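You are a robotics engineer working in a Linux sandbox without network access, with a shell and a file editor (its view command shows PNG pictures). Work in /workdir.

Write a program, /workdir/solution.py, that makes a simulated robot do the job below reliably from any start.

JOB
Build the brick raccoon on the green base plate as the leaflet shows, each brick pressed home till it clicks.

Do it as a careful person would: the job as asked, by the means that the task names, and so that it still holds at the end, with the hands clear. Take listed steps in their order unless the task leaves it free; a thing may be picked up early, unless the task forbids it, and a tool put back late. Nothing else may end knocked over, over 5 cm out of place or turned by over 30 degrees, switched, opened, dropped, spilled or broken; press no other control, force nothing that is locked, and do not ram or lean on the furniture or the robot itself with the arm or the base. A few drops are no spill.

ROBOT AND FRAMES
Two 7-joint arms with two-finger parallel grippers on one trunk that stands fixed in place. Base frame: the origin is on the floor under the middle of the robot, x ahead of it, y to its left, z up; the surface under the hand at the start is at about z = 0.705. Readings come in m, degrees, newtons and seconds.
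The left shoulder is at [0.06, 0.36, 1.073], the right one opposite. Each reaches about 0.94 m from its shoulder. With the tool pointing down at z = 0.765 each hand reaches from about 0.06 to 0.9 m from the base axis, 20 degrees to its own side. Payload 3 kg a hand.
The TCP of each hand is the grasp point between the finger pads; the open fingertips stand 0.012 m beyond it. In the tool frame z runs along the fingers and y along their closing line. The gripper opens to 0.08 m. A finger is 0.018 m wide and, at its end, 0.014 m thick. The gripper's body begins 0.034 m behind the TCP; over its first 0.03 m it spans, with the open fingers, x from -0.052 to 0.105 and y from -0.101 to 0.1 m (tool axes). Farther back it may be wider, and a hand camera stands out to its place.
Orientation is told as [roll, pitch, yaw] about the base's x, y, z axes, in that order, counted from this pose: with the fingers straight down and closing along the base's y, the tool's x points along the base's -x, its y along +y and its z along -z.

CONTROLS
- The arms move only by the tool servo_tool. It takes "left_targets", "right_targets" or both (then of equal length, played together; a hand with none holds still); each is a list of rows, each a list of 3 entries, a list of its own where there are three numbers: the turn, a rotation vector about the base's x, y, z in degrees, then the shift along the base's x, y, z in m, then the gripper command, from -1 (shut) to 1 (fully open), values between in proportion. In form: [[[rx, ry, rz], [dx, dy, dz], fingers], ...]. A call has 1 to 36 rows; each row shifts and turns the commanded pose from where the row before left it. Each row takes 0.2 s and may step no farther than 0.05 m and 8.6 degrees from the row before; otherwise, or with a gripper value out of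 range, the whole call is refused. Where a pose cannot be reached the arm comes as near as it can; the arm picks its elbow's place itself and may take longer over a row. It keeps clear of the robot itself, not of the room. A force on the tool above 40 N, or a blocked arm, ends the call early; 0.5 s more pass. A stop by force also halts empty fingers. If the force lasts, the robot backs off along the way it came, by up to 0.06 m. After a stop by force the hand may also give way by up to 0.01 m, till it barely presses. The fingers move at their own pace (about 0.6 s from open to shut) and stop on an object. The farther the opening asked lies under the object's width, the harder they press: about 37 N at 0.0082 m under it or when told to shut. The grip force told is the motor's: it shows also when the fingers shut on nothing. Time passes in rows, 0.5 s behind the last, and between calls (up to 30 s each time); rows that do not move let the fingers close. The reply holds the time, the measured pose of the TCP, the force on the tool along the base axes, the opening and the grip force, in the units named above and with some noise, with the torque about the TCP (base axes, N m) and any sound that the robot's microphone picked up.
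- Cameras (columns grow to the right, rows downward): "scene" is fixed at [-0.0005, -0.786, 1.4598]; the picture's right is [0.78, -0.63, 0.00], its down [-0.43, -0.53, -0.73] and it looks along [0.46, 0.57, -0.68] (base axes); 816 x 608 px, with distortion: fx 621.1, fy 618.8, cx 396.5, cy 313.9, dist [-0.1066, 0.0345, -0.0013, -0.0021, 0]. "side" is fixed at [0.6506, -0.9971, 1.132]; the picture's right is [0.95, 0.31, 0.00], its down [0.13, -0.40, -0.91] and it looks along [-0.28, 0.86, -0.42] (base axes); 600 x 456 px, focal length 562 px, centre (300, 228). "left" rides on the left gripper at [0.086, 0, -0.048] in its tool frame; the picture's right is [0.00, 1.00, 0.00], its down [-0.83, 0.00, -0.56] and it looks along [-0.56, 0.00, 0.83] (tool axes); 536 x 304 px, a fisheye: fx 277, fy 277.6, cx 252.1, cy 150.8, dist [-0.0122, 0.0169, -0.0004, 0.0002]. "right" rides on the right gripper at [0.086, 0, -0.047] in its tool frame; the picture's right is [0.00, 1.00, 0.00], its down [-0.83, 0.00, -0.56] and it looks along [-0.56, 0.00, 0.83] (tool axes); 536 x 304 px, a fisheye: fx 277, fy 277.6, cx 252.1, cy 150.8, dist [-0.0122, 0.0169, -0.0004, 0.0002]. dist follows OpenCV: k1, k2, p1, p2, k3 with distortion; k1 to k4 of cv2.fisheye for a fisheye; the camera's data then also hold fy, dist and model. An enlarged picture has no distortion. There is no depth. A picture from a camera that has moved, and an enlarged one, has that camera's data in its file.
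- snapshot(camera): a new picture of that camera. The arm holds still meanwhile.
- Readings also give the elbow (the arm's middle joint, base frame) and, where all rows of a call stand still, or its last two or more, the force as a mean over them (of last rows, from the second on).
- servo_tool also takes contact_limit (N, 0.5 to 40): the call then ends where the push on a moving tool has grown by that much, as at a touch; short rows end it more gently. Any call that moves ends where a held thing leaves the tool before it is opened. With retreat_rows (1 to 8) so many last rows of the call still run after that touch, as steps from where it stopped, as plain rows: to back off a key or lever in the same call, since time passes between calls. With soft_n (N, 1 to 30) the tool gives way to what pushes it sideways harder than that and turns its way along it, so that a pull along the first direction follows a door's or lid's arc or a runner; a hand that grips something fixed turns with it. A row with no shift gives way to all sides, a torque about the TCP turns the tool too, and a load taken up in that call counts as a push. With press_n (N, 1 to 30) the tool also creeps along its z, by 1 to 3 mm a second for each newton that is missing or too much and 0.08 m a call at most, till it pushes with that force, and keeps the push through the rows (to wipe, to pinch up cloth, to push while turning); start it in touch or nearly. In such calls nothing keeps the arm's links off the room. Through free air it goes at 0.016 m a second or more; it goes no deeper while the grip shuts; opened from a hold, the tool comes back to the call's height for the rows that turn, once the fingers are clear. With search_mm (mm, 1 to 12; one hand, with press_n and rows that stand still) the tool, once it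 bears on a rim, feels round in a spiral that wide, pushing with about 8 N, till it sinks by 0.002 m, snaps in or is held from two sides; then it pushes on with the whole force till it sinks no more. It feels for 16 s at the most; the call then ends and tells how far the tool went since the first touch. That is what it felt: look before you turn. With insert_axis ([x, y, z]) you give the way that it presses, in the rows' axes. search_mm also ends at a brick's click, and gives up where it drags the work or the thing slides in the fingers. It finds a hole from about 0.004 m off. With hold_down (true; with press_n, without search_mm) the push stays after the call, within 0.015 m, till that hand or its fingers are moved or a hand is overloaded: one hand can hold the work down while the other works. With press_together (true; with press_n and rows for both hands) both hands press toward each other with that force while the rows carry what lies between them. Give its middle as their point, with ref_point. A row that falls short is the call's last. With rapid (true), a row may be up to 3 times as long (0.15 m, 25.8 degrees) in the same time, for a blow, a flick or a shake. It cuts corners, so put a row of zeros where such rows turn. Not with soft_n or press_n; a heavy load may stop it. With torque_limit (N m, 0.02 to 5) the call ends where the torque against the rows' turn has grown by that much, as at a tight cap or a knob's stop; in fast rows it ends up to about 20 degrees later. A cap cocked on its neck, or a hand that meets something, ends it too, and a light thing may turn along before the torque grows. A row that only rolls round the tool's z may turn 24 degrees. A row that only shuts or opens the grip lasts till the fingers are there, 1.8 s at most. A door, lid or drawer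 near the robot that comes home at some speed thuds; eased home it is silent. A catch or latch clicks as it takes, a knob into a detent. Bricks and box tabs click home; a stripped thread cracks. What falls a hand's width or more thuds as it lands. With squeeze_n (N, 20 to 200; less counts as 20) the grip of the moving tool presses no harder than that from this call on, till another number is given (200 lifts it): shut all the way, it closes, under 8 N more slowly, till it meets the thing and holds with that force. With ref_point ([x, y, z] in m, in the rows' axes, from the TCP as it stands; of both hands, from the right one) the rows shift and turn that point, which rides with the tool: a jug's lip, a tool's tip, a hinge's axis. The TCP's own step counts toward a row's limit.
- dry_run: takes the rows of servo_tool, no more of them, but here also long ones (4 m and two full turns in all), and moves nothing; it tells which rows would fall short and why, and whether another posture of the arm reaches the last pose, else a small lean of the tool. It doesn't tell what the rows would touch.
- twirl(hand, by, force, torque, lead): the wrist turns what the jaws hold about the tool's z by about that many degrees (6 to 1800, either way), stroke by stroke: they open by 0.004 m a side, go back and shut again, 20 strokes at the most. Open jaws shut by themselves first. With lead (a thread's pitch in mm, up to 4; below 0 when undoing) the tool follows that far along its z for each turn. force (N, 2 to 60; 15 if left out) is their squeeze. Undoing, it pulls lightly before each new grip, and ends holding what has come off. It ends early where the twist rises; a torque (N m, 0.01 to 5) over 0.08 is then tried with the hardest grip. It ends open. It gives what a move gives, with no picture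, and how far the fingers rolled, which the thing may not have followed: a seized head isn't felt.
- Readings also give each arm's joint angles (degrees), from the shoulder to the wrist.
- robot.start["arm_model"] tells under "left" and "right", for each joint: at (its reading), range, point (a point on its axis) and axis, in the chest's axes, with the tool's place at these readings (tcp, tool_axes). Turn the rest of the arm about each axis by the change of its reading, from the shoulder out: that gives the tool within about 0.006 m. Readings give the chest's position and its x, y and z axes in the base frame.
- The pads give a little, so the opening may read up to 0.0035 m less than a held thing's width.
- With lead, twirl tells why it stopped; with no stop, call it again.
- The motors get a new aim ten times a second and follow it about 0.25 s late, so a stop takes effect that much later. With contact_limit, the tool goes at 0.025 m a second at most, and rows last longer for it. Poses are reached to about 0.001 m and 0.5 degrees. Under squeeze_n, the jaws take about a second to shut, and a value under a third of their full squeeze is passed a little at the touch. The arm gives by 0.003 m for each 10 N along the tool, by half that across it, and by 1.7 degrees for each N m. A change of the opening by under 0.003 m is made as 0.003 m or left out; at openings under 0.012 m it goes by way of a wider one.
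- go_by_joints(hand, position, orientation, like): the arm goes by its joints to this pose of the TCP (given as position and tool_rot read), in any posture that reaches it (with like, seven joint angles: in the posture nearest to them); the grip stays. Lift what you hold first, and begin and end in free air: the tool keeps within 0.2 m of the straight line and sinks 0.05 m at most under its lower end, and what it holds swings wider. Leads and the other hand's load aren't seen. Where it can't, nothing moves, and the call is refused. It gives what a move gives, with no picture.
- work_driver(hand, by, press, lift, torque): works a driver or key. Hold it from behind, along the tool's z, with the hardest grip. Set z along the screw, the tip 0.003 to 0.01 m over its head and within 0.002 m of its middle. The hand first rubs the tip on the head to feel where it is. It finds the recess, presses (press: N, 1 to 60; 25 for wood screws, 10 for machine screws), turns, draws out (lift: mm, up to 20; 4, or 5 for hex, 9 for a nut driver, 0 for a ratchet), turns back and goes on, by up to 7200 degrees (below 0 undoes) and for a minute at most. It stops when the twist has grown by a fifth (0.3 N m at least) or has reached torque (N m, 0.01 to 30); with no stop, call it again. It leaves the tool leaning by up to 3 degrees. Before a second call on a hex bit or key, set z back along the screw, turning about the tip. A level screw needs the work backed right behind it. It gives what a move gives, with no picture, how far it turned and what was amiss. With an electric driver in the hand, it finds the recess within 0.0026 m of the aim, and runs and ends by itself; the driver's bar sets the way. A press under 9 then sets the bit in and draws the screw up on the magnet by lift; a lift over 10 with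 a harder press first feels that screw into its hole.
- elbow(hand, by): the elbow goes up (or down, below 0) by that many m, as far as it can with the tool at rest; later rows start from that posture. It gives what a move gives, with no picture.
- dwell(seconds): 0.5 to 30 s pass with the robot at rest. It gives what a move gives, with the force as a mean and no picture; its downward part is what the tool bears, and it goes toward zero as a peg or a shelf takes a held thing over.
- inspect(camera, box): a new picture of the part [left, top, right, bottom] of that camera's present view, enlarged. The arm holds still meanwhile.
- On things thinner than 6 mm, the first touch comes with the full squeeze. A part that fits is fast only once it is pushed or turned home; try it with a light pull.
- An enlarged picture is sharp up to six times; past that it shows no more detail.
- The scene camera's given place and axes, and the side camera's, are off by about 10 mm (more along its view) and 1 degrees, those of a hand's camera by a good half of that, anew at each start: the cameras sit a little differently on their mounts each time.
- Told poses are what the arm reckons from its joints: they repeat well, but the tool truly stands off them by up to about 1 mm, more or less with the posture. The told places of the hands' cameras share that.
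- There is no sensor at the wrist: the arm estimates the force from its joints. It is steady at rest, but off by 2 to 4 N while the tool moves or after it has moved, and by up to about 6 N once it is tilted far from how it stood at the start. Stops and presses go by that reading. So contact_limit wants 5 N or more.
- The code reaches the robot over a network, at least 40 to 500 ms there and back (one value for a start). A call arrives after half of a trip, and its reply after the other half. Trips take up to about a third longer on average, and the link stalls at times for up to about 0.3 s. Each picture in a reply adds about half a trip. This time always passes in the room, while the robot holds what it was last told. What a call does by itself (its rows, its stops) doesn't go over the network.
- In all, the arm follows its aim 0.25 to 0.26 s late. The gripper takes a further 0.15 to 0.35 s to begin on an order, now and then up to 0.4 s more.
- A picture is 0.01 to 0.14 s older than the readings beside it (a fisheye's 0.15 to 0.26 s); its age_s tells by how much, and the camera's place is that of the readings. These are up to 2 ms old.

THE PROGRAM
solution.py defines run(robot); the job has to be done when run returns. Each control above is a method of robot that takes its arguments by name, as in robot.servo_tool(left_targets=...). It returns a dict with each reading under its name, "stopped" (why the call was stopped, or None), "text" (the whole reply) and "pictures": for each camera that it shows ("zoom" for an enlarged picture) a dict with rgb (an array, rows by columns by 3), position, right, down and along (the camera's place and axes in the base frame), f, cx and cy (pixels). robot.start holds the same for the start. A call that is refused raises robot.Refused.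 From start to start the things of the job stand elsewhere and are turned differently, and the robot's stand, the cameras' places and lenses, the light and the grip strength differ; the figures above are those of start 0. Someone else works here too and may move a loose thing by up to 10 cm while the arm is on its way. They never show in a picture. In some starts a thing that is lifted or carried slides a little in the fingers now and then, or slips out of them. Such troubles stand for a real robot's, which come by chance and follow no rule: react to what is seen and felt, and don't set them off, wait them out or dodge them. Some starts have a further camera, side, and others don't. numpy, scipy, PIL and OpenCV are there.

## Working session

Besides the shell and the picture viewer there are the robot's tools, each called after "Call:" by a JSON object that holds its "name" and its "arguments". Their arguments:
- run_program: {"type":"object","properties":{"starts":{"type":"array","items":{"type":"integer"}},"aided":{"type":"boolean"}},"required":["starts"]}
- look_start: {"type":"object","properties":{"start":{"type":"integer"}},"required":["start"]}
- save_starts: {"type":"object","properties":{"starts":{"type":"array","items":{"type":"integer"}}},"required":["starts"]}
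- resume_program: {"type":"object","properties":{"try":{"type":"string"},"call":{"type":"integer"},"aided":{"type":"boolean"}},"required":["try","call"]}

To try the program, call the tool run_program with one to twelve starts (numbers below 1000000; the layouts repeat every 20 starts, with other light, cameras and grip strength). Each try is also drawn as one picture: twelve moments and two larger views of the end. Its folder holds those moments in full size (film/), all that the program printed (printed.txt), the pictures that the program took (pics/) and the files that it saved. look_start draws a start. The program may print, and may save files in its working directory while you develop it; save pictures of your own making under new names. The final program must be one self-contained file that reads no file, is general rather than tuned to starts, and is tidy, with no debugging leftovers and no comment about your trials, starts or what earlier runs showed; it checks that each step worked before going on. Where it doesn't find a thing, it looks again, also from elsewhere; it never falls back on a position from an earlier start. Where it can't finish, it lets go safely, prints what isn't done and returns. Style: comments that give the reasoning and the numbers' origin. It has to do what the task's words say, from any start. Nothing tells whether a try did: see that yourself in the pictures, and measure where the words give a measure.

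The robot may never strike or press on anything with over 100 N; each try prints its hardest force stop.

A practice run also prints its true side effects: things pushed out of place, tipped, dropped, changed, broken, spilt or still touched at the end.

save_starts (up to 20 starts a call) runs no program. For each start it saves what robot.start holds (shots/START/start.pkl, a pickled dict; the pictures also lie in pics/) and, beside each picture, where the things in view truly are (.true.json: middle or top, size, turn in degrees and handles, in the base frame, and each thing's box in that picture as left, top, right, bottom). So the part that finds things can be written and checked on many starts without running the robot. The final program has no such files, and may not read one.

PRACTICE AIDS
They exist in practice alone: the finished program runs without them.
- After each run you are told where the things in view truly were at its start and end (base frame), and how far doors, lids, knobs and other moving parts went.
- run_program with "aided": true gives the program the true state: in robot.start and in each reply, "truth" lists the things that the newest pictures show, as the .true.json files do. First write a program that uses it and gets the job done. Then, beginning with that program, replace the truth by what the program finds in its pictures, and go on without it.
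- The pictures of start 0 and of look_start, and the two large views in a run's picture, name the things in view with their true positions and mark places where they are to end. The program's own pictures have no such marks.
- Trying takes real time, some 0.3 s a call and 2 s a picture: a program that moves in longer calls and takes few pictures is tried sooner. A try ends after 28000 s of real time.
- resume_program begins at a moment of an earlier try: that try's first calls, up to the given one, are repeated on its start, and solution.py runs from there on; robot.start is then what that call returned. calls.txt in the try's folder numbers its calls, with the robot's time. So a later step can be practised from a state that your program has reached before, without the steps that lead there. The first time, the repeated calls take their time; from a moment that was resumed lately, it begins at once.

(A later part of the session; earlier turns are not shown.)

```bash
cd /workdir && cat src/10_geometry.py src/12_raccoon.py src/20_vision.py
```

```text
"""Builds the brick raccoon on the green base plate, with the cameras on the hands.

1. Each hand's camera is calibrated on the bare plate. Views from above then give the trays, the loose bricks
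   and the other things on the table.
2. For each place in the leaflet, a brick, an arm and a grip are chosen so that the hand has room both where it
   takes the brick and where it sets it. Where there is none, the brick or a neighbour is moved first.
3. The held brick and the building are fitted in one picture. The brick is lined up by that and pressed, a few
   newtons more each time, till it clicks; a last picture confirms its place.
4. A brick or a plate that is no longer where it was is looked for. A brick that has slipped out of the fingers
   is found from all round, stood up again and used.

Lengths are in metres and angles in degrees. A pose is a 4 x 4 matrix, in the base frame unless said otherwise.
"""
import collections
import contextlib
import functools
import itertools
import re

import cv2
import numpy as np
from scipy.optimize import least_squares, linear_sum_assignment
from scipy.spatial.transform import Rotation


# ---- Geometry and the bricks' shapes

MM = 0.001
UP = np.array([0.0, 0.0, 1.0])
CHANCE = np.random.default_rng(0)

# Sizes of the bricks, measured in enlarged pictures against the 16 mm stud pitch.
PITCH = 16 * MM
HEIGHT = 19.2 * MM
PLATE_HEIGHT = 6.4 * MM
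STUD_HEIGHT = 4.2 * MM
STUD_RADIUS = 4.6 * MM
HOLE_RADIUS = 2.85 * MM
SLOPE_LIP = 6.7 * MM
PLAY = 0.1 * MM         # each wall stands so far inside its grid line
BEVEL = 0.1 * MM        # and the edges that show lie this much further in


def turn(axis, degrees):
    """Rotation matrix about a unit axis."""
    return cv2.Rodrigues(np.asarray(axis, float) * np.radians(degrees))[0]


def pose(place=(0, 0, 0), axes=None, yaw=0.0):
    """4 x 4 pose from a place and either its axes or a turn about the vertical."""
    T = np.eye(4)
    T[:3, :3] = turn(UP, yaw) if axes is None else axes
    T[:3, 3] = place
    return T


def inverse(T):
    return pose(-T[:3, :3].T @ T[:3, 3], T[:3, :3].T)


def carry(T, points):
    """Points of a frame, told in the frame's parent."""
    return np.asarray(points, float) @ T[:3, :3].T + T[:3, 3]


def turn_vector(R):
    """Rotation vector in degrees."""
    return Rotation.from_matrix(R).as_rotvec(degrees=True)


def blend(A, B, share):
    """The pose that lies this share of the way from A to B."""
    return pose(A[:3, 3] + share * (B - A)[:3, 3], turn(turn_vector(B[:3, :3] @ A[:3, :3].T), share) @ A[:3, :3])


def norm(v):
    return float(np.linalg.norm(v))


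def unit(v):
    return v / np.maximum(np.linalg.norm(v, axis=-1, keepdims=True), 1e-12)


def yaw_of(T):
    return float(np.degrees(np.arctan2(T[1, 0], T[0, 0])))


def wrap(angle, period=360.0):
    return (angle + period / 2) % period - period / 2


class Solid:
    """A convex prism (an x-z outline drawn out along y) with studs on top."""

    def __init__(self, outline, y_from, y_to, studs=()):
        n = len(outline)
        self.corners = np.array([(x, y, z) for y in (y_from, y_to) for x, z in outline])
        sides = np.roll(outline, -1, 0) - np.array(outline)
        normals = unit(np.array([(dz, 0, -dx) for dx, dz in sides]))
        self.normals = np.vstack([normals, [(0, -1, 0), (0, 1, 0)]])
        self.offsets = (self.corners @ self.normals.T).max(0)
        # Each edge: its two corners and the two faces that meet there.
        self.edges = [(i + k * n, (i + 1) % n + k * n, i, n + k) for k in (0, 1) for i in range(n)]
        self.edges += [(i, i + n, i, (i - 1) % n) for i in range(n)]
        self.studs = np.array(studs, float).reshape(-1, 3)
        self.low, self.high = self.corners.min(0), self.corners.max(0)
        self.middle = (self.low + self.high) / 2
        self.centre = self.corners.mean(0)      # within 1 mm of the centre of mass
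        ring = STUD_RADIUS * np.array([(np.cos(a), np.sin(a), 0) for a in np.arange(8) * np.pi / 4])
        self.hull = np.vstack([self.corners] + [stud + ring for stud in self.studs])

    def outside(self, points):
        """How far points (own frame) lie beyond the nearest face, studs apart; below 0 inside."""
        return (points @ self.normals.T - self.offsets).max(1)

    def face_under(self, down):
        """The face that it settles on when let go with this direction (own frame) down: the one under its centre."""
        return (down @ self.normals.T / (self.offsets - self.normals @ self.centre)).argmax(-1)

    def settled(self, T, floor):
        """Its pose once it has tipped from T onto that face."""
        normal = T[:3, :3] @ self.normals[self.face_under(-T[2, :3])]
        R = turn(unit(np.cross(UP, normal)), np.degrees(np.arccos(np.clip(-normal[2], -1, 1)))) @ T[:3, :3]
        place = carry(T, self.centre) - R @ self.centre
        return pose(np.append(place[:2], floor - (self.hull @ R[2]).min()), R)

    def hides(self, points, eye, margin):
        """Which points (own frame) the solid, grown by margin, hides from the eye."""
        rays = eye - points
        gap = self.offsets + margin - points @ self.normals.T
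        rate = rays @ self.normals.T
        at = gap / np.where(np.abs(rate) < 1e-12, 1e-12, rate)
        enter = np.where(rate <= -1e-12, at, 0).max(1).clip(0)
        hidden = enter < np.where(rate > -1e-12, at, 1).min(1)
        if len(self.studs):
            top = self.studs[0, 2] - 0.2 * MM
            rise = np.where(np.abs(rays[:, 2]) < 1e-9, 1e-9, rays[:, 2])
            ends = np.sort([(top - STUD_HEIGHT - points[:, 2]) / rise, (top - points[:, 2]) / rise], 0).clip(0, 1)
            apart = self.studs[None, :, :2] - points[:, None, :2]
            flat = rays[:, None, :2]
            at = (apart * flat).sum(2) / np.maximum((flat ** 2).sum(2), 1e-12)
            at = at.clip(ends[0][:, None], ends[1][:, None])
            near = ((apart - at[..., None] * flat) ** 2).sum(2) < (STUD_RADIUS + 0.7 * MM) ** 2
            hidden |= near.any(1) & (ends[1] > ends[0])
        return hidden


def block(low, high):
    return Solid([(low[0], low[2]), (high[0], low[2]), (high[0], high[2]), (low[0], high[2])], low[1], high[1])


def brick_solid(length, width, height=HEIGHT, sloped=False):
    """A brick with its origin in the middle of its underside; a slope falls toward +x."""
    a, b = (n * PITCH / 2 - PLAY - BEVEL for n in (length, width))
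    roof = [(a, SLOPE_LIP), (0, height - BEVEL)] if sloped else [(a, height - BEVEL)]
    studs = [((i - (length - 1) / 2) * PITCH, (j - (width - 1) / 2) * PITCH, height + STUD_HEIGHT)
             for i in range(1 if sloped else length) for j in range(width)]
    return Solid([(-a, BEVEL), (a, BEVEL)] + roof + [(-a, height - BEVEL)], -b, b, studs)


SHAPES = {"2x2": brick_solid(2, 2), "2x3": brick_solid(3, 2), "2x6": brick_solid(6, 2),
          "slope": brick_solid(2, 2, sloped=True), "plate": brick_solid(10, 6, PLATE_HEIGHT)}


# ---- The leaflet

class Slot:
    """Where the leaflet puts a brick, in the plate's frame: x along the plate, y to the back."""

    def __init__(self, step, colour, shape, x, y=0, yaw=0):
        self.step, self.colour, self.shape, self.solid = step, colour, shape, SHAPES[shape]
        self.pose = pose((x * PITCH, y * PITCH, PLATE_HEIGHT + (step - 2) * HEIGHT), yaw=yaw)

    def seats(self):
        """The studs that the brick sits on, in its own frame."""
        studs = np.vstack([SHAPES["plate"].studs] + [carry(other.pose, other.solid.studs) for other in RACCOON])
        studs = carry(inverse(self.pose), studs)
        return studs[((studs > self.solid.low) & (studs < self.solid.high)).all(1)]

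    def __str__(self):
        return f"step {self.step}: {self.colour} {self.shape} at stud {self.pose[0, 3] / PITCH:+.0f}"


# The leaflet's steps 2 to 9, a layer each (step 1 is the bare plate). Places are in studs from the plate's
# middle. Within a step the middle brick goes first, so that none has to be fitted in between two others.
RACCOON = [Slot(*row) for row in (
    (2, "black", "2x3", -3, -0.5, 90), (2, "black", "2x3", 1, -0.5, 90), (2, "grey", "2x2", 4),
    (3, "grey", "2x6", -1), (3, "black", "2x2", 4),
    (4, "white", "2x2", -1), (4, "grey", "2x2", -3), (4, "grey", "2x2", 1), (4, "grey", "2x2", 4),
    (5, "white", "2x2", -1), (5, "grey", "slope", -3, 0, 180), (5, "grey", "slope", 1), (5, "black", "slope", 4),
    (6, "white", "2x6", -1),
    (7, "grey", "2x2", -1), (7, "black", "2x2", -3), (7, "black", "2x2", 1),
    (8, "grey", "2x6", -1),
    (9, "black", "slope", -3), (9, "black", "slope", 1, 0, 180))]


# ---- Fitting models to the edges in pictures

EDGE_CONTRAST = 0.8     # about three times what the grain alone gives in edge_profiles


def camera_pose(picture):
    """The camera's pose as told with a picture, its rounded axes made square again."""
    u, _, vt = np.linalg.svd(np.array([picture["right"], picture["down"], picture["along"]], float).T)
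    return pose(picture["position"], u @ vt)


class View:
    """An enlarged (so undistorted) picture with the pose of its camera."""

    def __init__(self, picture, correction=None):
        self.told = camera_pose(picture)
        self.pose = self.told if correction is None else self.told @ correction
        self.f = picture["f"]
        self.centre = np.array([picture["cx"], picture["cy"]]) - 0.5    # pixel middles are whole numbers
        self.rgb = picture["rgb"].astype(np.float32)

    @property
    def eye(self):
        return self.pose[:3, 3]

    def project(self, points):
        q = (np.asarray(points) - self.eye) @ self.pose[:3, :3]
        return self.centre + self.f * q[..., :2] / np.maximum(q[..., 2:], 1e-3)

    def on_level(self, pixels, z):
        """Where the pixels' rays meet the level plane at height z."""
        q = (np.asarray(pixels, float) - self.centre) / self.f
        rays = np.concatenate([q, np.ones_like(q[..., :1])], -1) @ self.pose[:3, :3].T
        return self.eye + rays * (z - self.eye[2]) / np.minimum(rays[..., 2:], -0.05)

    def pixel_size(self, point):
        return max((point - self.eye) @ self.pose[:3, 2], 0.02) / self.f

    def shows(self, pixels, margin=0):
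        size = np.array(self.rgb.shape[1::-1])
        return ((pixels >= margin) & (pixels <= size - 1 - margin)).all(-1)

    def sample(self, image, pixels):
        """Values of an image of this view at any array of pixels."""
        grid = np.ascontiguousarray(pixels, np.float32)
        flat = grid.reshape(len(grid), -1, 2)
        values = cv2.remap(image, flat, None, cv2.INTER_LINEAR, borderMode=cv2.BORDER_REPLICATE)
        return values.reshape(grid.shape[:-1] + image.shape[2:])

    def coarse(self, factor):
        """The same view with pixels so many times as large."""
        small = object.__new__(View)
        small.__dict__.update(self.__dict__)
        side = int(round(len(self.rgb) / max(factor, 1.0)))
        scale = side / len(self.rgb)
        small.rgb = cv2.resize(self.rgb, (side, side), interpolation=cv2.INTER_AREA)
        small.f, small.centre = self.f * scale, (self.centre + 0.5) * scale - 0.5
        return small


class Model:
    """Solids that are fixed to each other, as points on their edges and on the rims of their stud holes."""

    def __init__(self, parts, spacing=2.5 * MM, rim_points=12):
        self.parts = parts
        rows = []
        for index, (solid, T) in enumerate(parts):
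            R = T[:3, :3]
            for i, j, face_a, face_b in solid.edges:
                start, along = solid.corners[i], solid.corners[j] - solid.corners[i]
                n = max(1, int(norm(along) / spacing))
                faces = R @ solid.normals[face_a], R @ solid.normals[face_b]
                rows += [(carry(T, start + along * (k + 1) / (n + 1)), R @ unit(along), *faces, index, -1)
                         for k in range(n)]
            for number, stud in enumerate(solid.studs):
                for a in np.arange(rim_points) * 2 * np.pi / rim_points:
                    point = stud + HOLE_RADIUS * np.array([np.cos(a), np.sin(a), 0])
                    rows.append((carry(T, point), R @ (-np.sin(a), np.cos(a), 0), R[:, 2], R[:, 2], index, number))
        columns = [np.array(column) for column in zip(*rows)]
        buried = np.zeros(len(rows), bool)
        for index, (solid, T) in enumerate(parts):
            buried |= (solid.outside(carry(inverse(T), columns[0])) < -0.5 * MM) & (columns[4] != index)
        self.points, self.tangents, self.face_a, self.face_b, self.part, self.stud = (c[~buried] for c in columns)
        # A face seen under less than 7 degrees has its edges too near together to tell apart; a hole takes 17.
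        self.least_slant = np.where(self.stud < 0, 0.12, 0.3)
        self.hull = np.vstack([carry(T, solid.hull) for solid, T in parts])
        self.middle = (self.hull.min(0) + self.hull.max(0)) / 2

    def seen(self, T, view, blockers=()):
        """Indices of the points that the view shows with the model at pose T."""
        eye = carry(inverse(T), view.eye)
        sight = unit(eye - self.points)
        facing = np.maximum((sight * self.face_a).sum(1), (sight * self.face_b).sum(1)) > self.least_slant
        keep = np.flatnonzero(facing & view.shows(view.project(carry(T, self.points)), 4))
        others = [(solid, inverse(T) @ place, 1.0 * MM) for solid, place in blockers]
        for solid, place, margin in [(s, p, -0.05 * MM) for s, p in self.parts] + others:
            back = inverse(place)
            lifted = self.points[keep] + 0.3 * MM * sight[keep]
            keep = keep[~solid.hides(carry(back, lifted), carry(back, eye), margin)]
        return keep

    def trace(self, T, view, keep):
        """Places, pixels and picture normals of these points; on a hole's rim the normal points outward."""
        points = carry(T, self.points[keep])
        pixels = view.project(points)
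        along = unit(view.project(points + 0.2 * MM * self.tangents[keep] @ T[:3, :3].T) - pixels)
        return points, pixels, np.stack([-along[:, 1], along[:, 0]], 1)


MODELS = {name: Model([(solid, np.eye(4))]) for name, solid in SHAPES.items()}


def edge_profiles(view, pixels, normals, holes, half, length):
    """How edge-like the picture is at each pixel's step along the normals, from -half to half.

    Each profile is a mean over `length` pixels along the edge, which lifts black-on-black edges out of the
    grain. The contrast is taken against the root of the brightness, as the grain grows that way too.
    """
    across = np.arange(-half - 2, half + 3)[None, :, None, None] * normals[:, None, None]
    tangents = np.stack([normals[:, 1], -normals[:, 0]], 1) * np.where(holes, 0.45, 1.0)[:, None]
    along = np.linspace(-length / 2, length / 2, 7)[None, None, :, None] * tangents[:, None, None]
    line = view.sample(view.rgb, pixels[:, None, None] + across + along).mean(2)
    slope = (2 * (line[:, 3:-1] - line[:, 1:-3]) + line[:, 4:] - line[:, :-4]) / 3
    contrast = np.where(holes[:, None], slope.mean(2).clip(0), np.sqrt((slope ** 2).mean(2)))
    return contrast / np.sqrt(line[:, 2:-2].mean(2) + 8)


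def strongest_edges(profiles):
    """The three highest peaks of each profile: their offsets in pixels and their strengths (0 to 1)."""
    before, middle, after = profiles[:, :-2], profiles[:, 1:-1], profiles[:, 2:]
    peaks = np.where((middle > before) & (middle >= after), middle, 0)
    shift = 0.5 * (after - before) / np.maximum(2 * middle - before - after, 1e-6)
    offsets = np.arange(middle.shape[1]) - middle.shape[1] // 2 + shift.clip(-0.5, 0.5)
    best = np.argsort(-peaks, 1)[:, :3]
    height = np.take_along_axis(peaks, best, 1)
    return np.take_along_axis(offsets, best, 1), height ** 2 / (height ** 2 + EDGE_CONTRAST ** 2)


class Fit:
    """A model's pose after fitting, with how well the pictures bear each point out (0 to 1)."""

    def __init__(self, model, T, index, support):
        self.pose, self.support = T, support
        self.part, self.stud = model.part[index], model.stud[index]
        self.quality = float(support.mean()) if len(support) else 0.0

    def of(self, chosen):
        return float(self.support[chosen].mean()) if chosen.any() else 0.0


def fit_model(model, start, views, freedom, axes=np.eye(3), reach=1.5 * MM, blockers=()):
    """Move the model from `start` till its edges lie on those of the pictures.

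    freedom: how far it may be off along (m) and about (degrees) the given axes. Each point is drawn to
    the edges near it, in a window that narrows from `reach` to about a pixel.
    """
    spread = np.concatenate([freedom[:3], np.radians(freedom[3:])])
    pivot, total, T = carry(start, model.middle), np.zeros(6), start
    index, support = np.zeros(0, int), np.zeros(0)
    for window in (reach, reach / 2, reach / 4, 0):
        blocks = []
        for view in views:
            size = view.pixel_size(pivot)
            if window and window < size:
                continue
            view = view.coarse(window / size / 5)
            size = view.pixel_size(pivot)
            keep = model.seen(T, view, blockers)
            if len(keep) < 8:
                continue
            points, pixels, normals = model.trace(T, view, keep)
            half = int(max(window, 0.5 * MM) / size) + 3
            profiles = edge_profiles(view, pixels, normals, model.stud[keep] >= 0, half, max(2.5 * MM / size, 4))
            offsets, strengths = strongest_edges(profiles)
            moves = [np.tile(a, (len(points), 1)) for a in axes.T] + [np.cross(a, points - pivot) for a in axes.T]
            slopes = np.stack([((view.project(points + 1e-5 * m) - pixels) * normals).sum(1) / 1e-5 for m in moves], 1)
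            blocks.append((keep, offsets * size, strengths, slopes * size, np.full(len(keep), max(size, 0.15 * MM))))
        if not blocks:
            continue
        index, offsets, strengths, slopes, grain = (np.concatenate(b) for b in zip(*blocks))
        step = np.zeros(6)
        for share in (0.7, 0.6, 0.5, 0.4, 0.3, 0.25):
            width = np.maximum(window * share, grain)[:, None]
            pull = strengths * np.exp(-0.5 * ((offsets - (slopes @ step)[:, None]) / width) ** 2)
            target = (pull ** 2 * offsets).sum(1) / np.maximum((pull ** 2).sum(1), 1e-12)
            # Neighbouring points err together, so each counts for a ninth of a measurement.
            weight = pull.max(1) / (3 * grain) ** 2
            normal = slopes.T @ (slopes * weight[:, None]) + np.diag(spread ** -2.0)
            step = np.linalg.solve(normal, slopes.T @ (weight * target) - total / spread ** 2)
        total = total + step
        R = cv2.Rodrigues(axes @ total[3:])[0]
        T = pose(pivot + axes @ total[:3] - R @ pivot, R) @ start
        miss = (offsets - (slopes @ step)[:, None]) / np.maximum(1.2 * grain, 0.3 * MM)[:, None]
        support = (strengths * np.exp(-0.5 * miss ** 2)).max(1)
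    return Fit(model, T, index, support)
```

```bash
cd /workdir && cat src/22_search.py src/24_bricks.py src/26_table.py
```

```text
class EdgeMaps:
    """A view at a coarse scale, as maps of edge strength (0 to 1) by direction, for trying many poses."""

    BINS = 16

    def __init__(self, view, point, size=0.7 * MM):
        self.view = view.coarse(size / view.pixel_size(point))
        image = cv2.GaussianBlur(self.view.rgb, (0, 0), 0.7)
        gain = 1 / np.sqrt(image.mean(2, keepdims=True) + 8)
        gx, gy = (cv2.Sobel(image, cv2.CV_32F, a, 1 - a) * gain / 3 for a in (1, 0))
        lines, rims = [], []
        for a in np.arange(self.BINS) * 2 * np.pi / self.BINS:
            across, along = gx * np.cos(a) + gy * np.sin(a), gy * np.cos(a) - gx * np.sin(a)
            stray = np.sqrt((along ** 2).mean(2))
            lines.append(np.sqrt((across ** 2).mean(2)) - stray)
            rims.append(across.mean(2) - stray)
        maps = np.array(lines + rims, np.float32).clip(0) ** 2
        maps = maps / (maps + EDGE_CONTRAST ** 2)
        self.maps = np.array([0.5 * (m + cv2.dilate(m, np.ones((3, 3)))) for m in maps])
        self.maps[:, [0, -1], :] = self.maps[:, :, [0, -1]] = 0.3

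    @classmethod
    def layer(cls, down, right, holes):
        """Which map goes with an edge's normal in the picture."""
        return np.round(np.arctan2(down, right) * cls.BINS / (2 * np.pi)).astype(int) % cls.BINS + cls.BINS * holes

    def rate(self, model, T, shifts, blockers=()):
        """Mean edge strength on the model at pose T moved by each of the shifts."""
        view, side = self.view, self.maps.shape[1]
        keep = model.seen(T, view, blockers)
        if len(keep) < 12:
            return np.zeros(len(shifts))
        keep = keep[::1 + len(keep) // 300]
        points, _, normals = model.trace(T, view, keep)
        bins = self.layer(normals[:, 1], normals[:, 0], model.stud[keep] >= 0)
        R = view.pose[:3, :3]
        q = ((points - view.eye) @ R).T.astype(np.float32)[:, None, :] + (shifts @ R).T.astype(np.float32)[:, :, None]
        u, v = ((q[k] / q[2] * view.f + view.centre[k] + 0.5).astype(np.int32).clip(0, side - 1) for k in (0, 1))
        return self.maps.ravel()[(bins * side + v) * side + u].mean(1)

    def best(self, model, starts, shifts, count=1, blockers=()):
        """The best shift of each start; of those, the `count` best as (rating, pose)."""
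        found = []
        for T in starts:
            ratings = self.rate(model, T, shifts, blockers)
            found.append((float(ratings.max()), pose(shifts[ratings.argmax()]) @ T))
        return sorted(found, key=lambda item: -item[0])[:count]


def lattice(x, y, z=0.0, step=1.5 * MM):
    """Shifts on a grid that reaches so far each way along the three axes."""
    ticks = [np.arange(-round(r / step), round(r / step) + 1) * step for r in (x, y, z)]
    return np.array(list(itertools.product(*ticks)))


def spun(T, degrees, axis=UP, about=None):
    """The pose T turned about an axis through its origin or through the given point."""
    about = T[:3, 3] if about is None else about
    R = turn(axis, degrees)
    return pose(about - R @ about, R) @ T


# ---- Finding the plate, and calibrating a camera on it

def is_green(r, g, b):
    """The plate has about twice as much green as red; wood and bricks have no more green than red."""
    return (g > 1.35 * r) & (g > 1.2 * b)


def green_patches(view):
    """Outlines of the patches in the plate's green, largest first."""
    mask = is_green(*cv2.GaussianBlur(view.rgb, (0, 0), 1.5).transpose(2, 0, 1) + 4).astype(np.uint8)
    mask = cv2.morphologyEx(mask, cv2.MORPH_OPEN, np.ones((3, 3)))
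    outlines = cv2.findContours(mask, cv2.RETR_EXTERNAL, cv2.CHAIN_APPROX_NONE)[0]
    return [o[:, 0].astype(float) for o in sorted(outlines, key=cv2.contourArea, reverse=True) if len(o) > 60]


def box_round(points):
    """Middle, length, width and heading of the smallest level rectangle round the points."""
    (x, y), (a, b), angle = cv2.minAreaRect((points[:, :2] / MM).astype(np.float32))
    return np.array([x, y]) * MM, max(a, b) * MM, min(a, b) * MM, angle + (90 if b > a else 0)


def find_bare_plate(view, table):
    """The empty plate in one view, whose camera may still be off by 15 mm; None if it isn't there."""
    model = MODELS["plate"]
    for outline in green_patches(view)[:3]:
        middle, length, width, heading = box_round(view.on_level(outline, table + PLATE_HEIGHT))
        scale = 16 * PITCH / (length + width - 3 * MM)     # the studs and the rim widen the patch a little
        if not (0.8 < scale < 1.25 and 1.3 < length / width < 2.0):
            continue
        top = view.eye + scale * (np.append(middle, table + PLATE_HEIGHT) - view.eye)
        start = pose(top - PLATE_HEIGHT * UP, yaw=heading)
        starts = [spun(start, a) for a in (-3, -1.5, 0, 1.5, 3)]
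        sight = unit(top - view.eye)
        shifts = np.vstack([lattice(6 * MM, 6 * MM) + sight * d * MM for d in (-9, -6, -3, 0, 3, 6, 9)])
        start = EdgeMaps(view, top).best(model, starts, shifts)[0][1]
        fit = fit_model(model, start, [view], [0.01, 0.01, 0.01, 1.5, 1.5, 3], reach=2 * MM)
        if fit.quality > 0.5:
            return fit
    return None


def solve_mount(views, plates):
    """The camera's true seat on the hand: the one with which all views put the plate in one place.

    Returns the correction of the told camera pose, the plate's pose and the remaining miss.
    """
    marks = np.array([(x, y, PLATE_HEIGHT) for x in (-0.04, 0.04) for y in (-0.04, 0.04)])
    plates = [T if T[:3, 0] @ plates[0][:3, 0] > 0 else T @ pose(yaw=180) for T in plates]
    seen = [carry(inverse(view.pose) @ T, marks) for view, T in zip(views, plates)]

    def unpack(x):
        return pose(x[:3], cv2.Rodrigues(x[3:6])[0]), pose(x[6:9], yaw=np.degrees(x[9]))

    def misses(x):
        correction, plate = unpack(x)
        gaps = [carry(view.told @ correction, points) - carry(plate, marks) for view, points in zip(views, seen)]
        return np.concatenate([np.ravel(gaps) / (0.3 * MM), x[:3] / (8 * MM), x[3:6] / np.radians(1)])

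    first = np.concatenate([np.zeros(6), plates[0][:3, 3], [np.radians(yaw_of(plates[0]))]])
    result = least_squares(misses, first, loss="soft_l1", x_scale=1e-3)
    return (*unpack(result.x), float(np.sqrt(np.mean(result.fun[:-6] ** 2))) * 0.3 * MM)


# ---- Finding upright bricks

# How many quarter turns about the vertical look different, for each shape.
QUARTERS = {"2x2": 1, "2x3": 2, "2x6": 2, "slope": 4}
# Brightness against the wood beside them: black reads about 0.25, grey 0.73 and white 1.2.
SHADES = {"black": 0.25, "grey": 0.73, "white": 1.2}


class Colours:
    """A view's pixels sorted into bare wood, plate green and the neutral tones of the bricks.

    All is judged against the wood in the same picture, which takes out the camera's cast and exposure.
    """

    def __init__(self, view):
        self.view = view
        r, g, b = cv2.GaussianBlur(view.rgb, (0, 0), 1.2).transpose(2, 0, 1) + 4
        warm, tint = np.log(r / b), np.log(g / np.sqrt(r * b))
        self.green = is_green(r, g, b)
        # Wood is 0.35 to 0.75 warm and 0.1 to 0.2 tinted; a neutral brick is about 0.5 less warm than it.
        likely = (warm > 0.3) & (warm < 0.9) & (tint > 0.03) & (tint < 0.3) & (g > 30)
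        cooler = warm - (np.median(warm[likely]) if likely.any() else 0.55)
        wood = (np.abs(cooler) < 0.24) & (tint > 0) & (tint < 0.32)
        self.brightness = g
        self.level = self.spread(g, wood & (g > 0.6 * self.spread(g, wood)))
        dark = g < 0.4 * self.level
        self.wood = wood & ~dark
        self.neutral = ((cooler < -0.24) & (cooler > -0.85) | dark) & (np.abs(tint - 0.05) < 0.17) & ~self.green

    @staticmethod
    def spread(image, known):
        """The image's mean over the known pixels round about, within some tenth of the picture."""
        small = [cv2.resize(a.astype(np.float32), (32, 32), interpolation=cv2.INTER_AREA)
                 for a in (image * known, known)]
        total, share = (cv2.GaussianBlur(a, (0, 0), 2.5) + 0.01 * a.mean() + 1e-6 for a in small)
        return cv2.resize(total / share, image.shape[::-1])

    def at(self, image, points):
        """An image's values at the pixels of these points."""
        return self.view.sample(image.astype(np.float32), self.view.project(points)[:, None])[:, 0]

    def shade(self, shape, T):
        """Brightness of an upright brick against the wood, taken between its studs; a slope's roof may glare."""
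        solid = SHAPES[shape]
        top = lattice(solid.high[0] - 2 * MM, solid.high[1] - 2 * MM, step=2 * MM) + HEIGHT * UP
        apart = np.linalg.norm(top[:, None, :2] - solid.studs[None, :, :2], axis=2).min(1)
        level = top[:, 0] < solid.studs[:, 0].max() + 7 * MM
        top = carry(T, top[(apart > STUD_RADIUS + MM) & (apart < 0.7 * PITCH) & level])
        return float(np.median(self.at(self.brightness, top) / self.at(self.level, top)))


def silhouette(view, solid, T, margin=0.0, upper=False):
    """Mask of the pixels that a solid covers, grown by the margin; with `upper`, less its sides.

    The sides are lit by the table, so they can have the very colour of the wood.
    """
    points = carry(T, solid.hull)
    points = points[points[:, 2] > points[:, 2].min() + 5 * MM] if upper else points
    mask = np.zeros(view.rgb.shape[:2], np.uint8)
    cv2.fillConvexPoly(mask, cv2.convexHull(view.project(points).clip(-9000, 9000).round().astype(np.int32)), 1)
    reach = int(round(abs(margin) / view.pixel_size(points.mean(0))))
    disc = cv2.getStructuringElement(cv2.MORPH_ELLIPSE, (2 * reach + 1,) * 2)
    return (cv2.dilate if margin > 0 else cv2.erode)(mask, disc) > 0


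class Brick:
    """A loose brick as seen. `grain` is a pixel's size on it in the best picture, `shades` its brightness in each."""

    stray = False       # whether it has fallen, and lies on its side or top or on something else

    def __init__(self, shape, T, quality, grain, shade):
        self.shape, self.solid, self.pose = shape, SHAPES[shape], T
        self.quality, self.grain, self.shades = quality, grain, [shade]
        self.colour = None

    @property
    def middle(self):
        return carry(self.pose, self.solid.middle)

    @property
    def part(self):
        return self.solid, self.pose

    def unlikeness(self, colour):
        """Glare from the lamps only ever adds brightness, so the darkest sighting counts."""
        return abs(np.sqrt(min(self.shades)) - np.sqrt(SHADES[colour]))

    def covers(self, point):
        offset = np.abs(carry(inverse(self.pose), point) - self.solid.middle)
        return (offset < self.solid.high - self.solid.middle + 4 * MM).all()

    def overlaps(self, other):
        return self.covers(other.middle) or other.covers(self.middle)


def guess_bricks(maps, seed, floor_at, span, blockers):
    """The likeliest shapes and poses of an upright brick that covers the seed and is at most `span` long."""
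    guesses = []
    for shape, quarters in QUARTERS.items():
        half = SHAPES[shape].high
        if 2 * half[0] > max(span + 10 * MM, 2 * PITCH):
            continue
        step = 3 if shape == "2x6" else 6       # so that no corner is more than 1.3 mm off the nearest try
        shifts = lattice(half[0] - 3 * MM, half[1] - 3 * MM)
        found = []
        for yaw in range(0, 90 * quarters, step):
            start = pose(np.append(seed[:2], floor_at(seed)), yaw=yaw)
            found += maps.best(MODELS[shape], [start], shifts @ start[:3, :3].T, 1, blockers)
        guesses += [(rating, shape, T) for rating, T in sorted(found, key=lambda item: -item[0])[:quarters + 1]]
    top = max(rating for rating, _, _ in guesses)
    return [(shape, pose((T[0, 3], T[1, 3], floor_at(T[:3, 3])), T[:3, :3]))
            for rating, shape, T in guesses if rating > max(top - 0.12, 0.45)]


def weigh(colours, shape, start, blockers):
    """Fit a guess. Returns the evidence for it and the brick, or None if the picture doesn't bear it out.

    The evidence is a sum over the edge points, so a long brick wins over a short one that matches one end of it.
    """
    view = colours.view
    freedom = [3 * MM, 3 * MM, 0.7 * MM, 0.3, 0.3, 4]       # it stands level on a floor of known height
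    fit = fit_model(MODELS[shape], start, [view], freedom, reach=2 * MM, blockers=blockers)
    inside = silhouette(view, SHAPES[shape], fit.pose, -1.5 * MM, upper=True)
    if len(fit.support) < 30 or not inside.any():
        return None
    filled = 1 - colours.wood[inside].mean()
    if fit.quality < 0.5 or filled < 0.75 or fit.of(fit.stud >= 0) < 0.45:
        return None
    level = pose(fit.pose[:3, 3], yaw=yaw_of(fit.pose))
    brick = Brick(shape, level, fit.quality, view.pixel_size(level[:3, 3]), colours.shade(shape, level))
    return (fit.support - 0.5).sum() * filled ** 2, brick


def find_bricks(colours, floor_at, wanted, blockers, known):
    """The upright bricks that a view shows whole, and the middles of the other brick-coloured patches.

    floor_at gives the height of what lies under a point, wanted tells where to search, and the known bricks
    are tried first where they were.
    """
    view = colours.view
    level = floor_at(view.eye)
    size = view.pixel_size(view.on_level(np.array(view.rgb.shape[:2]) / 2, level))
    bridge = np.ones((int(3 * MM / size) | 1,) * 2)
    neutral = cv2.morphologyEx(colours.neutral.astype(np.uint8), cv2.MORPH_CLOSE, bridge)
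    for solid, T in blockers:
        neutral[silhouette(view, solid, T, 2 * MM)] = 0
    pixels = np.stack(np.meshgrid(*(np.arange(n) for n in neutral.shape[::-1])), -1)
    labels = cv2.connectedComponents(neutral)[1]
    left = neutral * wanted(view.on_level(pixels, level + HEIGHT))
    found, patches, blockers, maps = [], [], list(blockers), None
    for _ in range(40):
        depth = cv2.distanceTransform(np.pad(left, 1), cv2.DIST_L2, 3)[1:-1, 1:-1]
        row, column = np.unravel_index(depth.argmax(), depth.shape)
        seed = view.on_level([column, row], level + 0.7 * HEIGHT)
        if depth.max() * view.pixel_size(seed) < 6 * MM:
            break
        cv2.circle(left, (int(column), int(row)), int(depth.max() + 2), 0, -1)
        maps = maps or EdgeMaps(view, seed)
        patch = pixels[labels == labels[row, column]]
        span = box_round(view.on_level(patch, seed[2]))[1] if view.shows(patch, 1).all() else np.inf
        guesses = [(other.shape, other.pose) for other in known if silhouette(view, *other.part)[row, column]]
        guesses += guess_bricks(maps, seed, floor_at, span, blockers)
        weighed = [weigh(colours, *guess, blockers) for guess in guesses]
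        brick = max(filter(None, weighed), key=lambda item: item[0], default=(0, None))[1]
        if brick and brick.quality > 0.66:
            blockers.append(brick.part)
            left[silhouette(view, brick.solid, brick.pose, 2 * MM)] = 0
        if brick and view.shows(view.project(carry(brick.pose, brick.solid.hull)), 6).all():
            found.append(brick)
        else:
            patches.append(seed)
    bricks = []
    for brick in sorted(found, key=lambda brick: -brick.quality):
        if not any(brick.overlaps(other) for other in bricks):
            bricks.append(brick)
    return bricks, patches


# ---- Finding the trays and the other things on the table

# The trays, measured in pictures from above and by touch.
TRAY_HALF = np.array([133.5 * MM, 148.5 * MM])     # to the middle of the rim
TRAY_FLOOR = 5 * MM
RIM_HEIGHT = 14 * MM
RIM_WIDTH = 6 * MM
CELL = 15 * MM


def level_grid(middle, half, step, z):
    """Points of a level grid as an array of x by y by 3."""
    x, y = (middle[k] + np.arange(-round(half[k] / step), round(half[k] / step) + 1) * step for k in (0, 1))
    return np.stack(np.broadcast_arrays(x[:, None], y[None, :], z), -1)


def find_trays(views, middle, table):
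    """Poses of the trays within 0.8 m of the middle, found by their rims: bright lines between two shadows."""
    step, side = 1.5 * MM, 3
    grid = level_grid(middle, (0.36, 0.8), step, table + RIM_HEIGHT - 2 * MM)
    layers = []
    for colours in views:
        pixels = colours.view.project(grid)
        wood = colours.view.sample(colours.wood.astype(np.float32), pixels) > 0.5
        light = cv2.GaussianBlur(np.log(colours.view.sample(colours.brightness, pixels)), (0, 0), 0.7)
        layers.append((light, wood & colours.view.shows(pixels, 8)))
    seen = np.maximum(sum(wood.astype(np.float32) for _, wood in layers), 1)
    ridges = []
    for axis in (0, 1):
        ridge = sum(wood * (light - (np.roll(light, side, axis) + np.roll(light, -side, axis)) / 2).clip(-0.2, 0.4)
                    for light, wood in layers)
        ridges.append((ridge / seen).astype(np.float32))
    centre = tuple((np.array(grid.shape[1::-1]) - 1) / 2)
    found = []
    for quarter, yaw in itertools.product((0, 1), np.arange(-45, 45, 0.75)):
        half = np.round(TRAY_HALF[::1 - 2 * quarter] / step).astype(int)
        warp = cv2.getRotationMatrix2D(centre, -yaw, 1)
        sides = []
        for axis, ridge in enumerate(ridges):
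            box = (2 * half[1], 1) if axis == 0 else (1, 2 * half[0])
            line = cv2.blur(cv2.warpAffine(ridge, warp, grid.shape[1::-1]), box)
            sides += [np.roll(line, sign * half[axis], axis) for sign in (1, -1)]
        score = np.mean(sides, 0) + np.min(sides, 0)
        for part in (slice(0, int(centre[0])), slice(int(centre[0]), None)):
            row, column = np.unravel_index(score[:, part].argmax(), score[:, part].shape)
            offset = np.array([row - centre[1], column + part.start - centre[0], 0]) * step
            place = np.append(middle[:2], table) + turn(UP, yaw) @ offset
            found.append((score[:, part].max(), pose(place, yaw=yaw + 90 * quarter)))
    trays = []
    for score, T in sorted(found, key=lambda item: -item[0]):
        if score > 0.38 and all(norm(T[:3, 3] - other[:3, 3]) > 2 * TRAY_HALF[0] for other in trays):
            trays.append(T)
    return trays


def find_clutter(sightings, start, table):
    """Middles of the 15 mm cells behind `start` that bear other things, like the leaflet and the toys.

    sightings: views as Colours, each with the known solids in it. A cell counts if some view shows it pale or
    coloured and none shows its wood. That also takes in what a tall thing hides, which errs on the safe side.
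    """
    grid = level_grid(start + [0.2, 0, 0], (0.2, 0.8), CELL / 3, table)
    bare, covered = np.zeros((2,) + grid.shape[:2], bool)
    for colours, known in sightings:
        view = colours.view
        showy = ~colours.wood & (~colours.neutral | (colours.brightness > 0.6 * colours.level))
        free = np.ones_like(showy)
        for solid, T in known:
            free &= ~silhouette(view, solid, T, 4 * MM)
        pixels = view.project(grid)
        wooden, other = (cv2.blur(view.sample((mask & free).astype(np.float32), pixels) * view.shows(pixels), (3, 3))
                         for mask in (colours.wood, showy))
        bare |= wooden > 0.4
        covered |= other > 0.7
    cells = (covered & ~bare)[::3, ::3]
    cells &= cv2.blur(cells.astype(np.float32), (3, 3)) > 2.5 / 9       # specks and scribbles stand in nobody's way
    # The nearest three cells of each line are all that a hand coming from the robot can meet.
    return grid[::3, ::3][cells & (np.cumsum(cells, 0) <= 3)]
```

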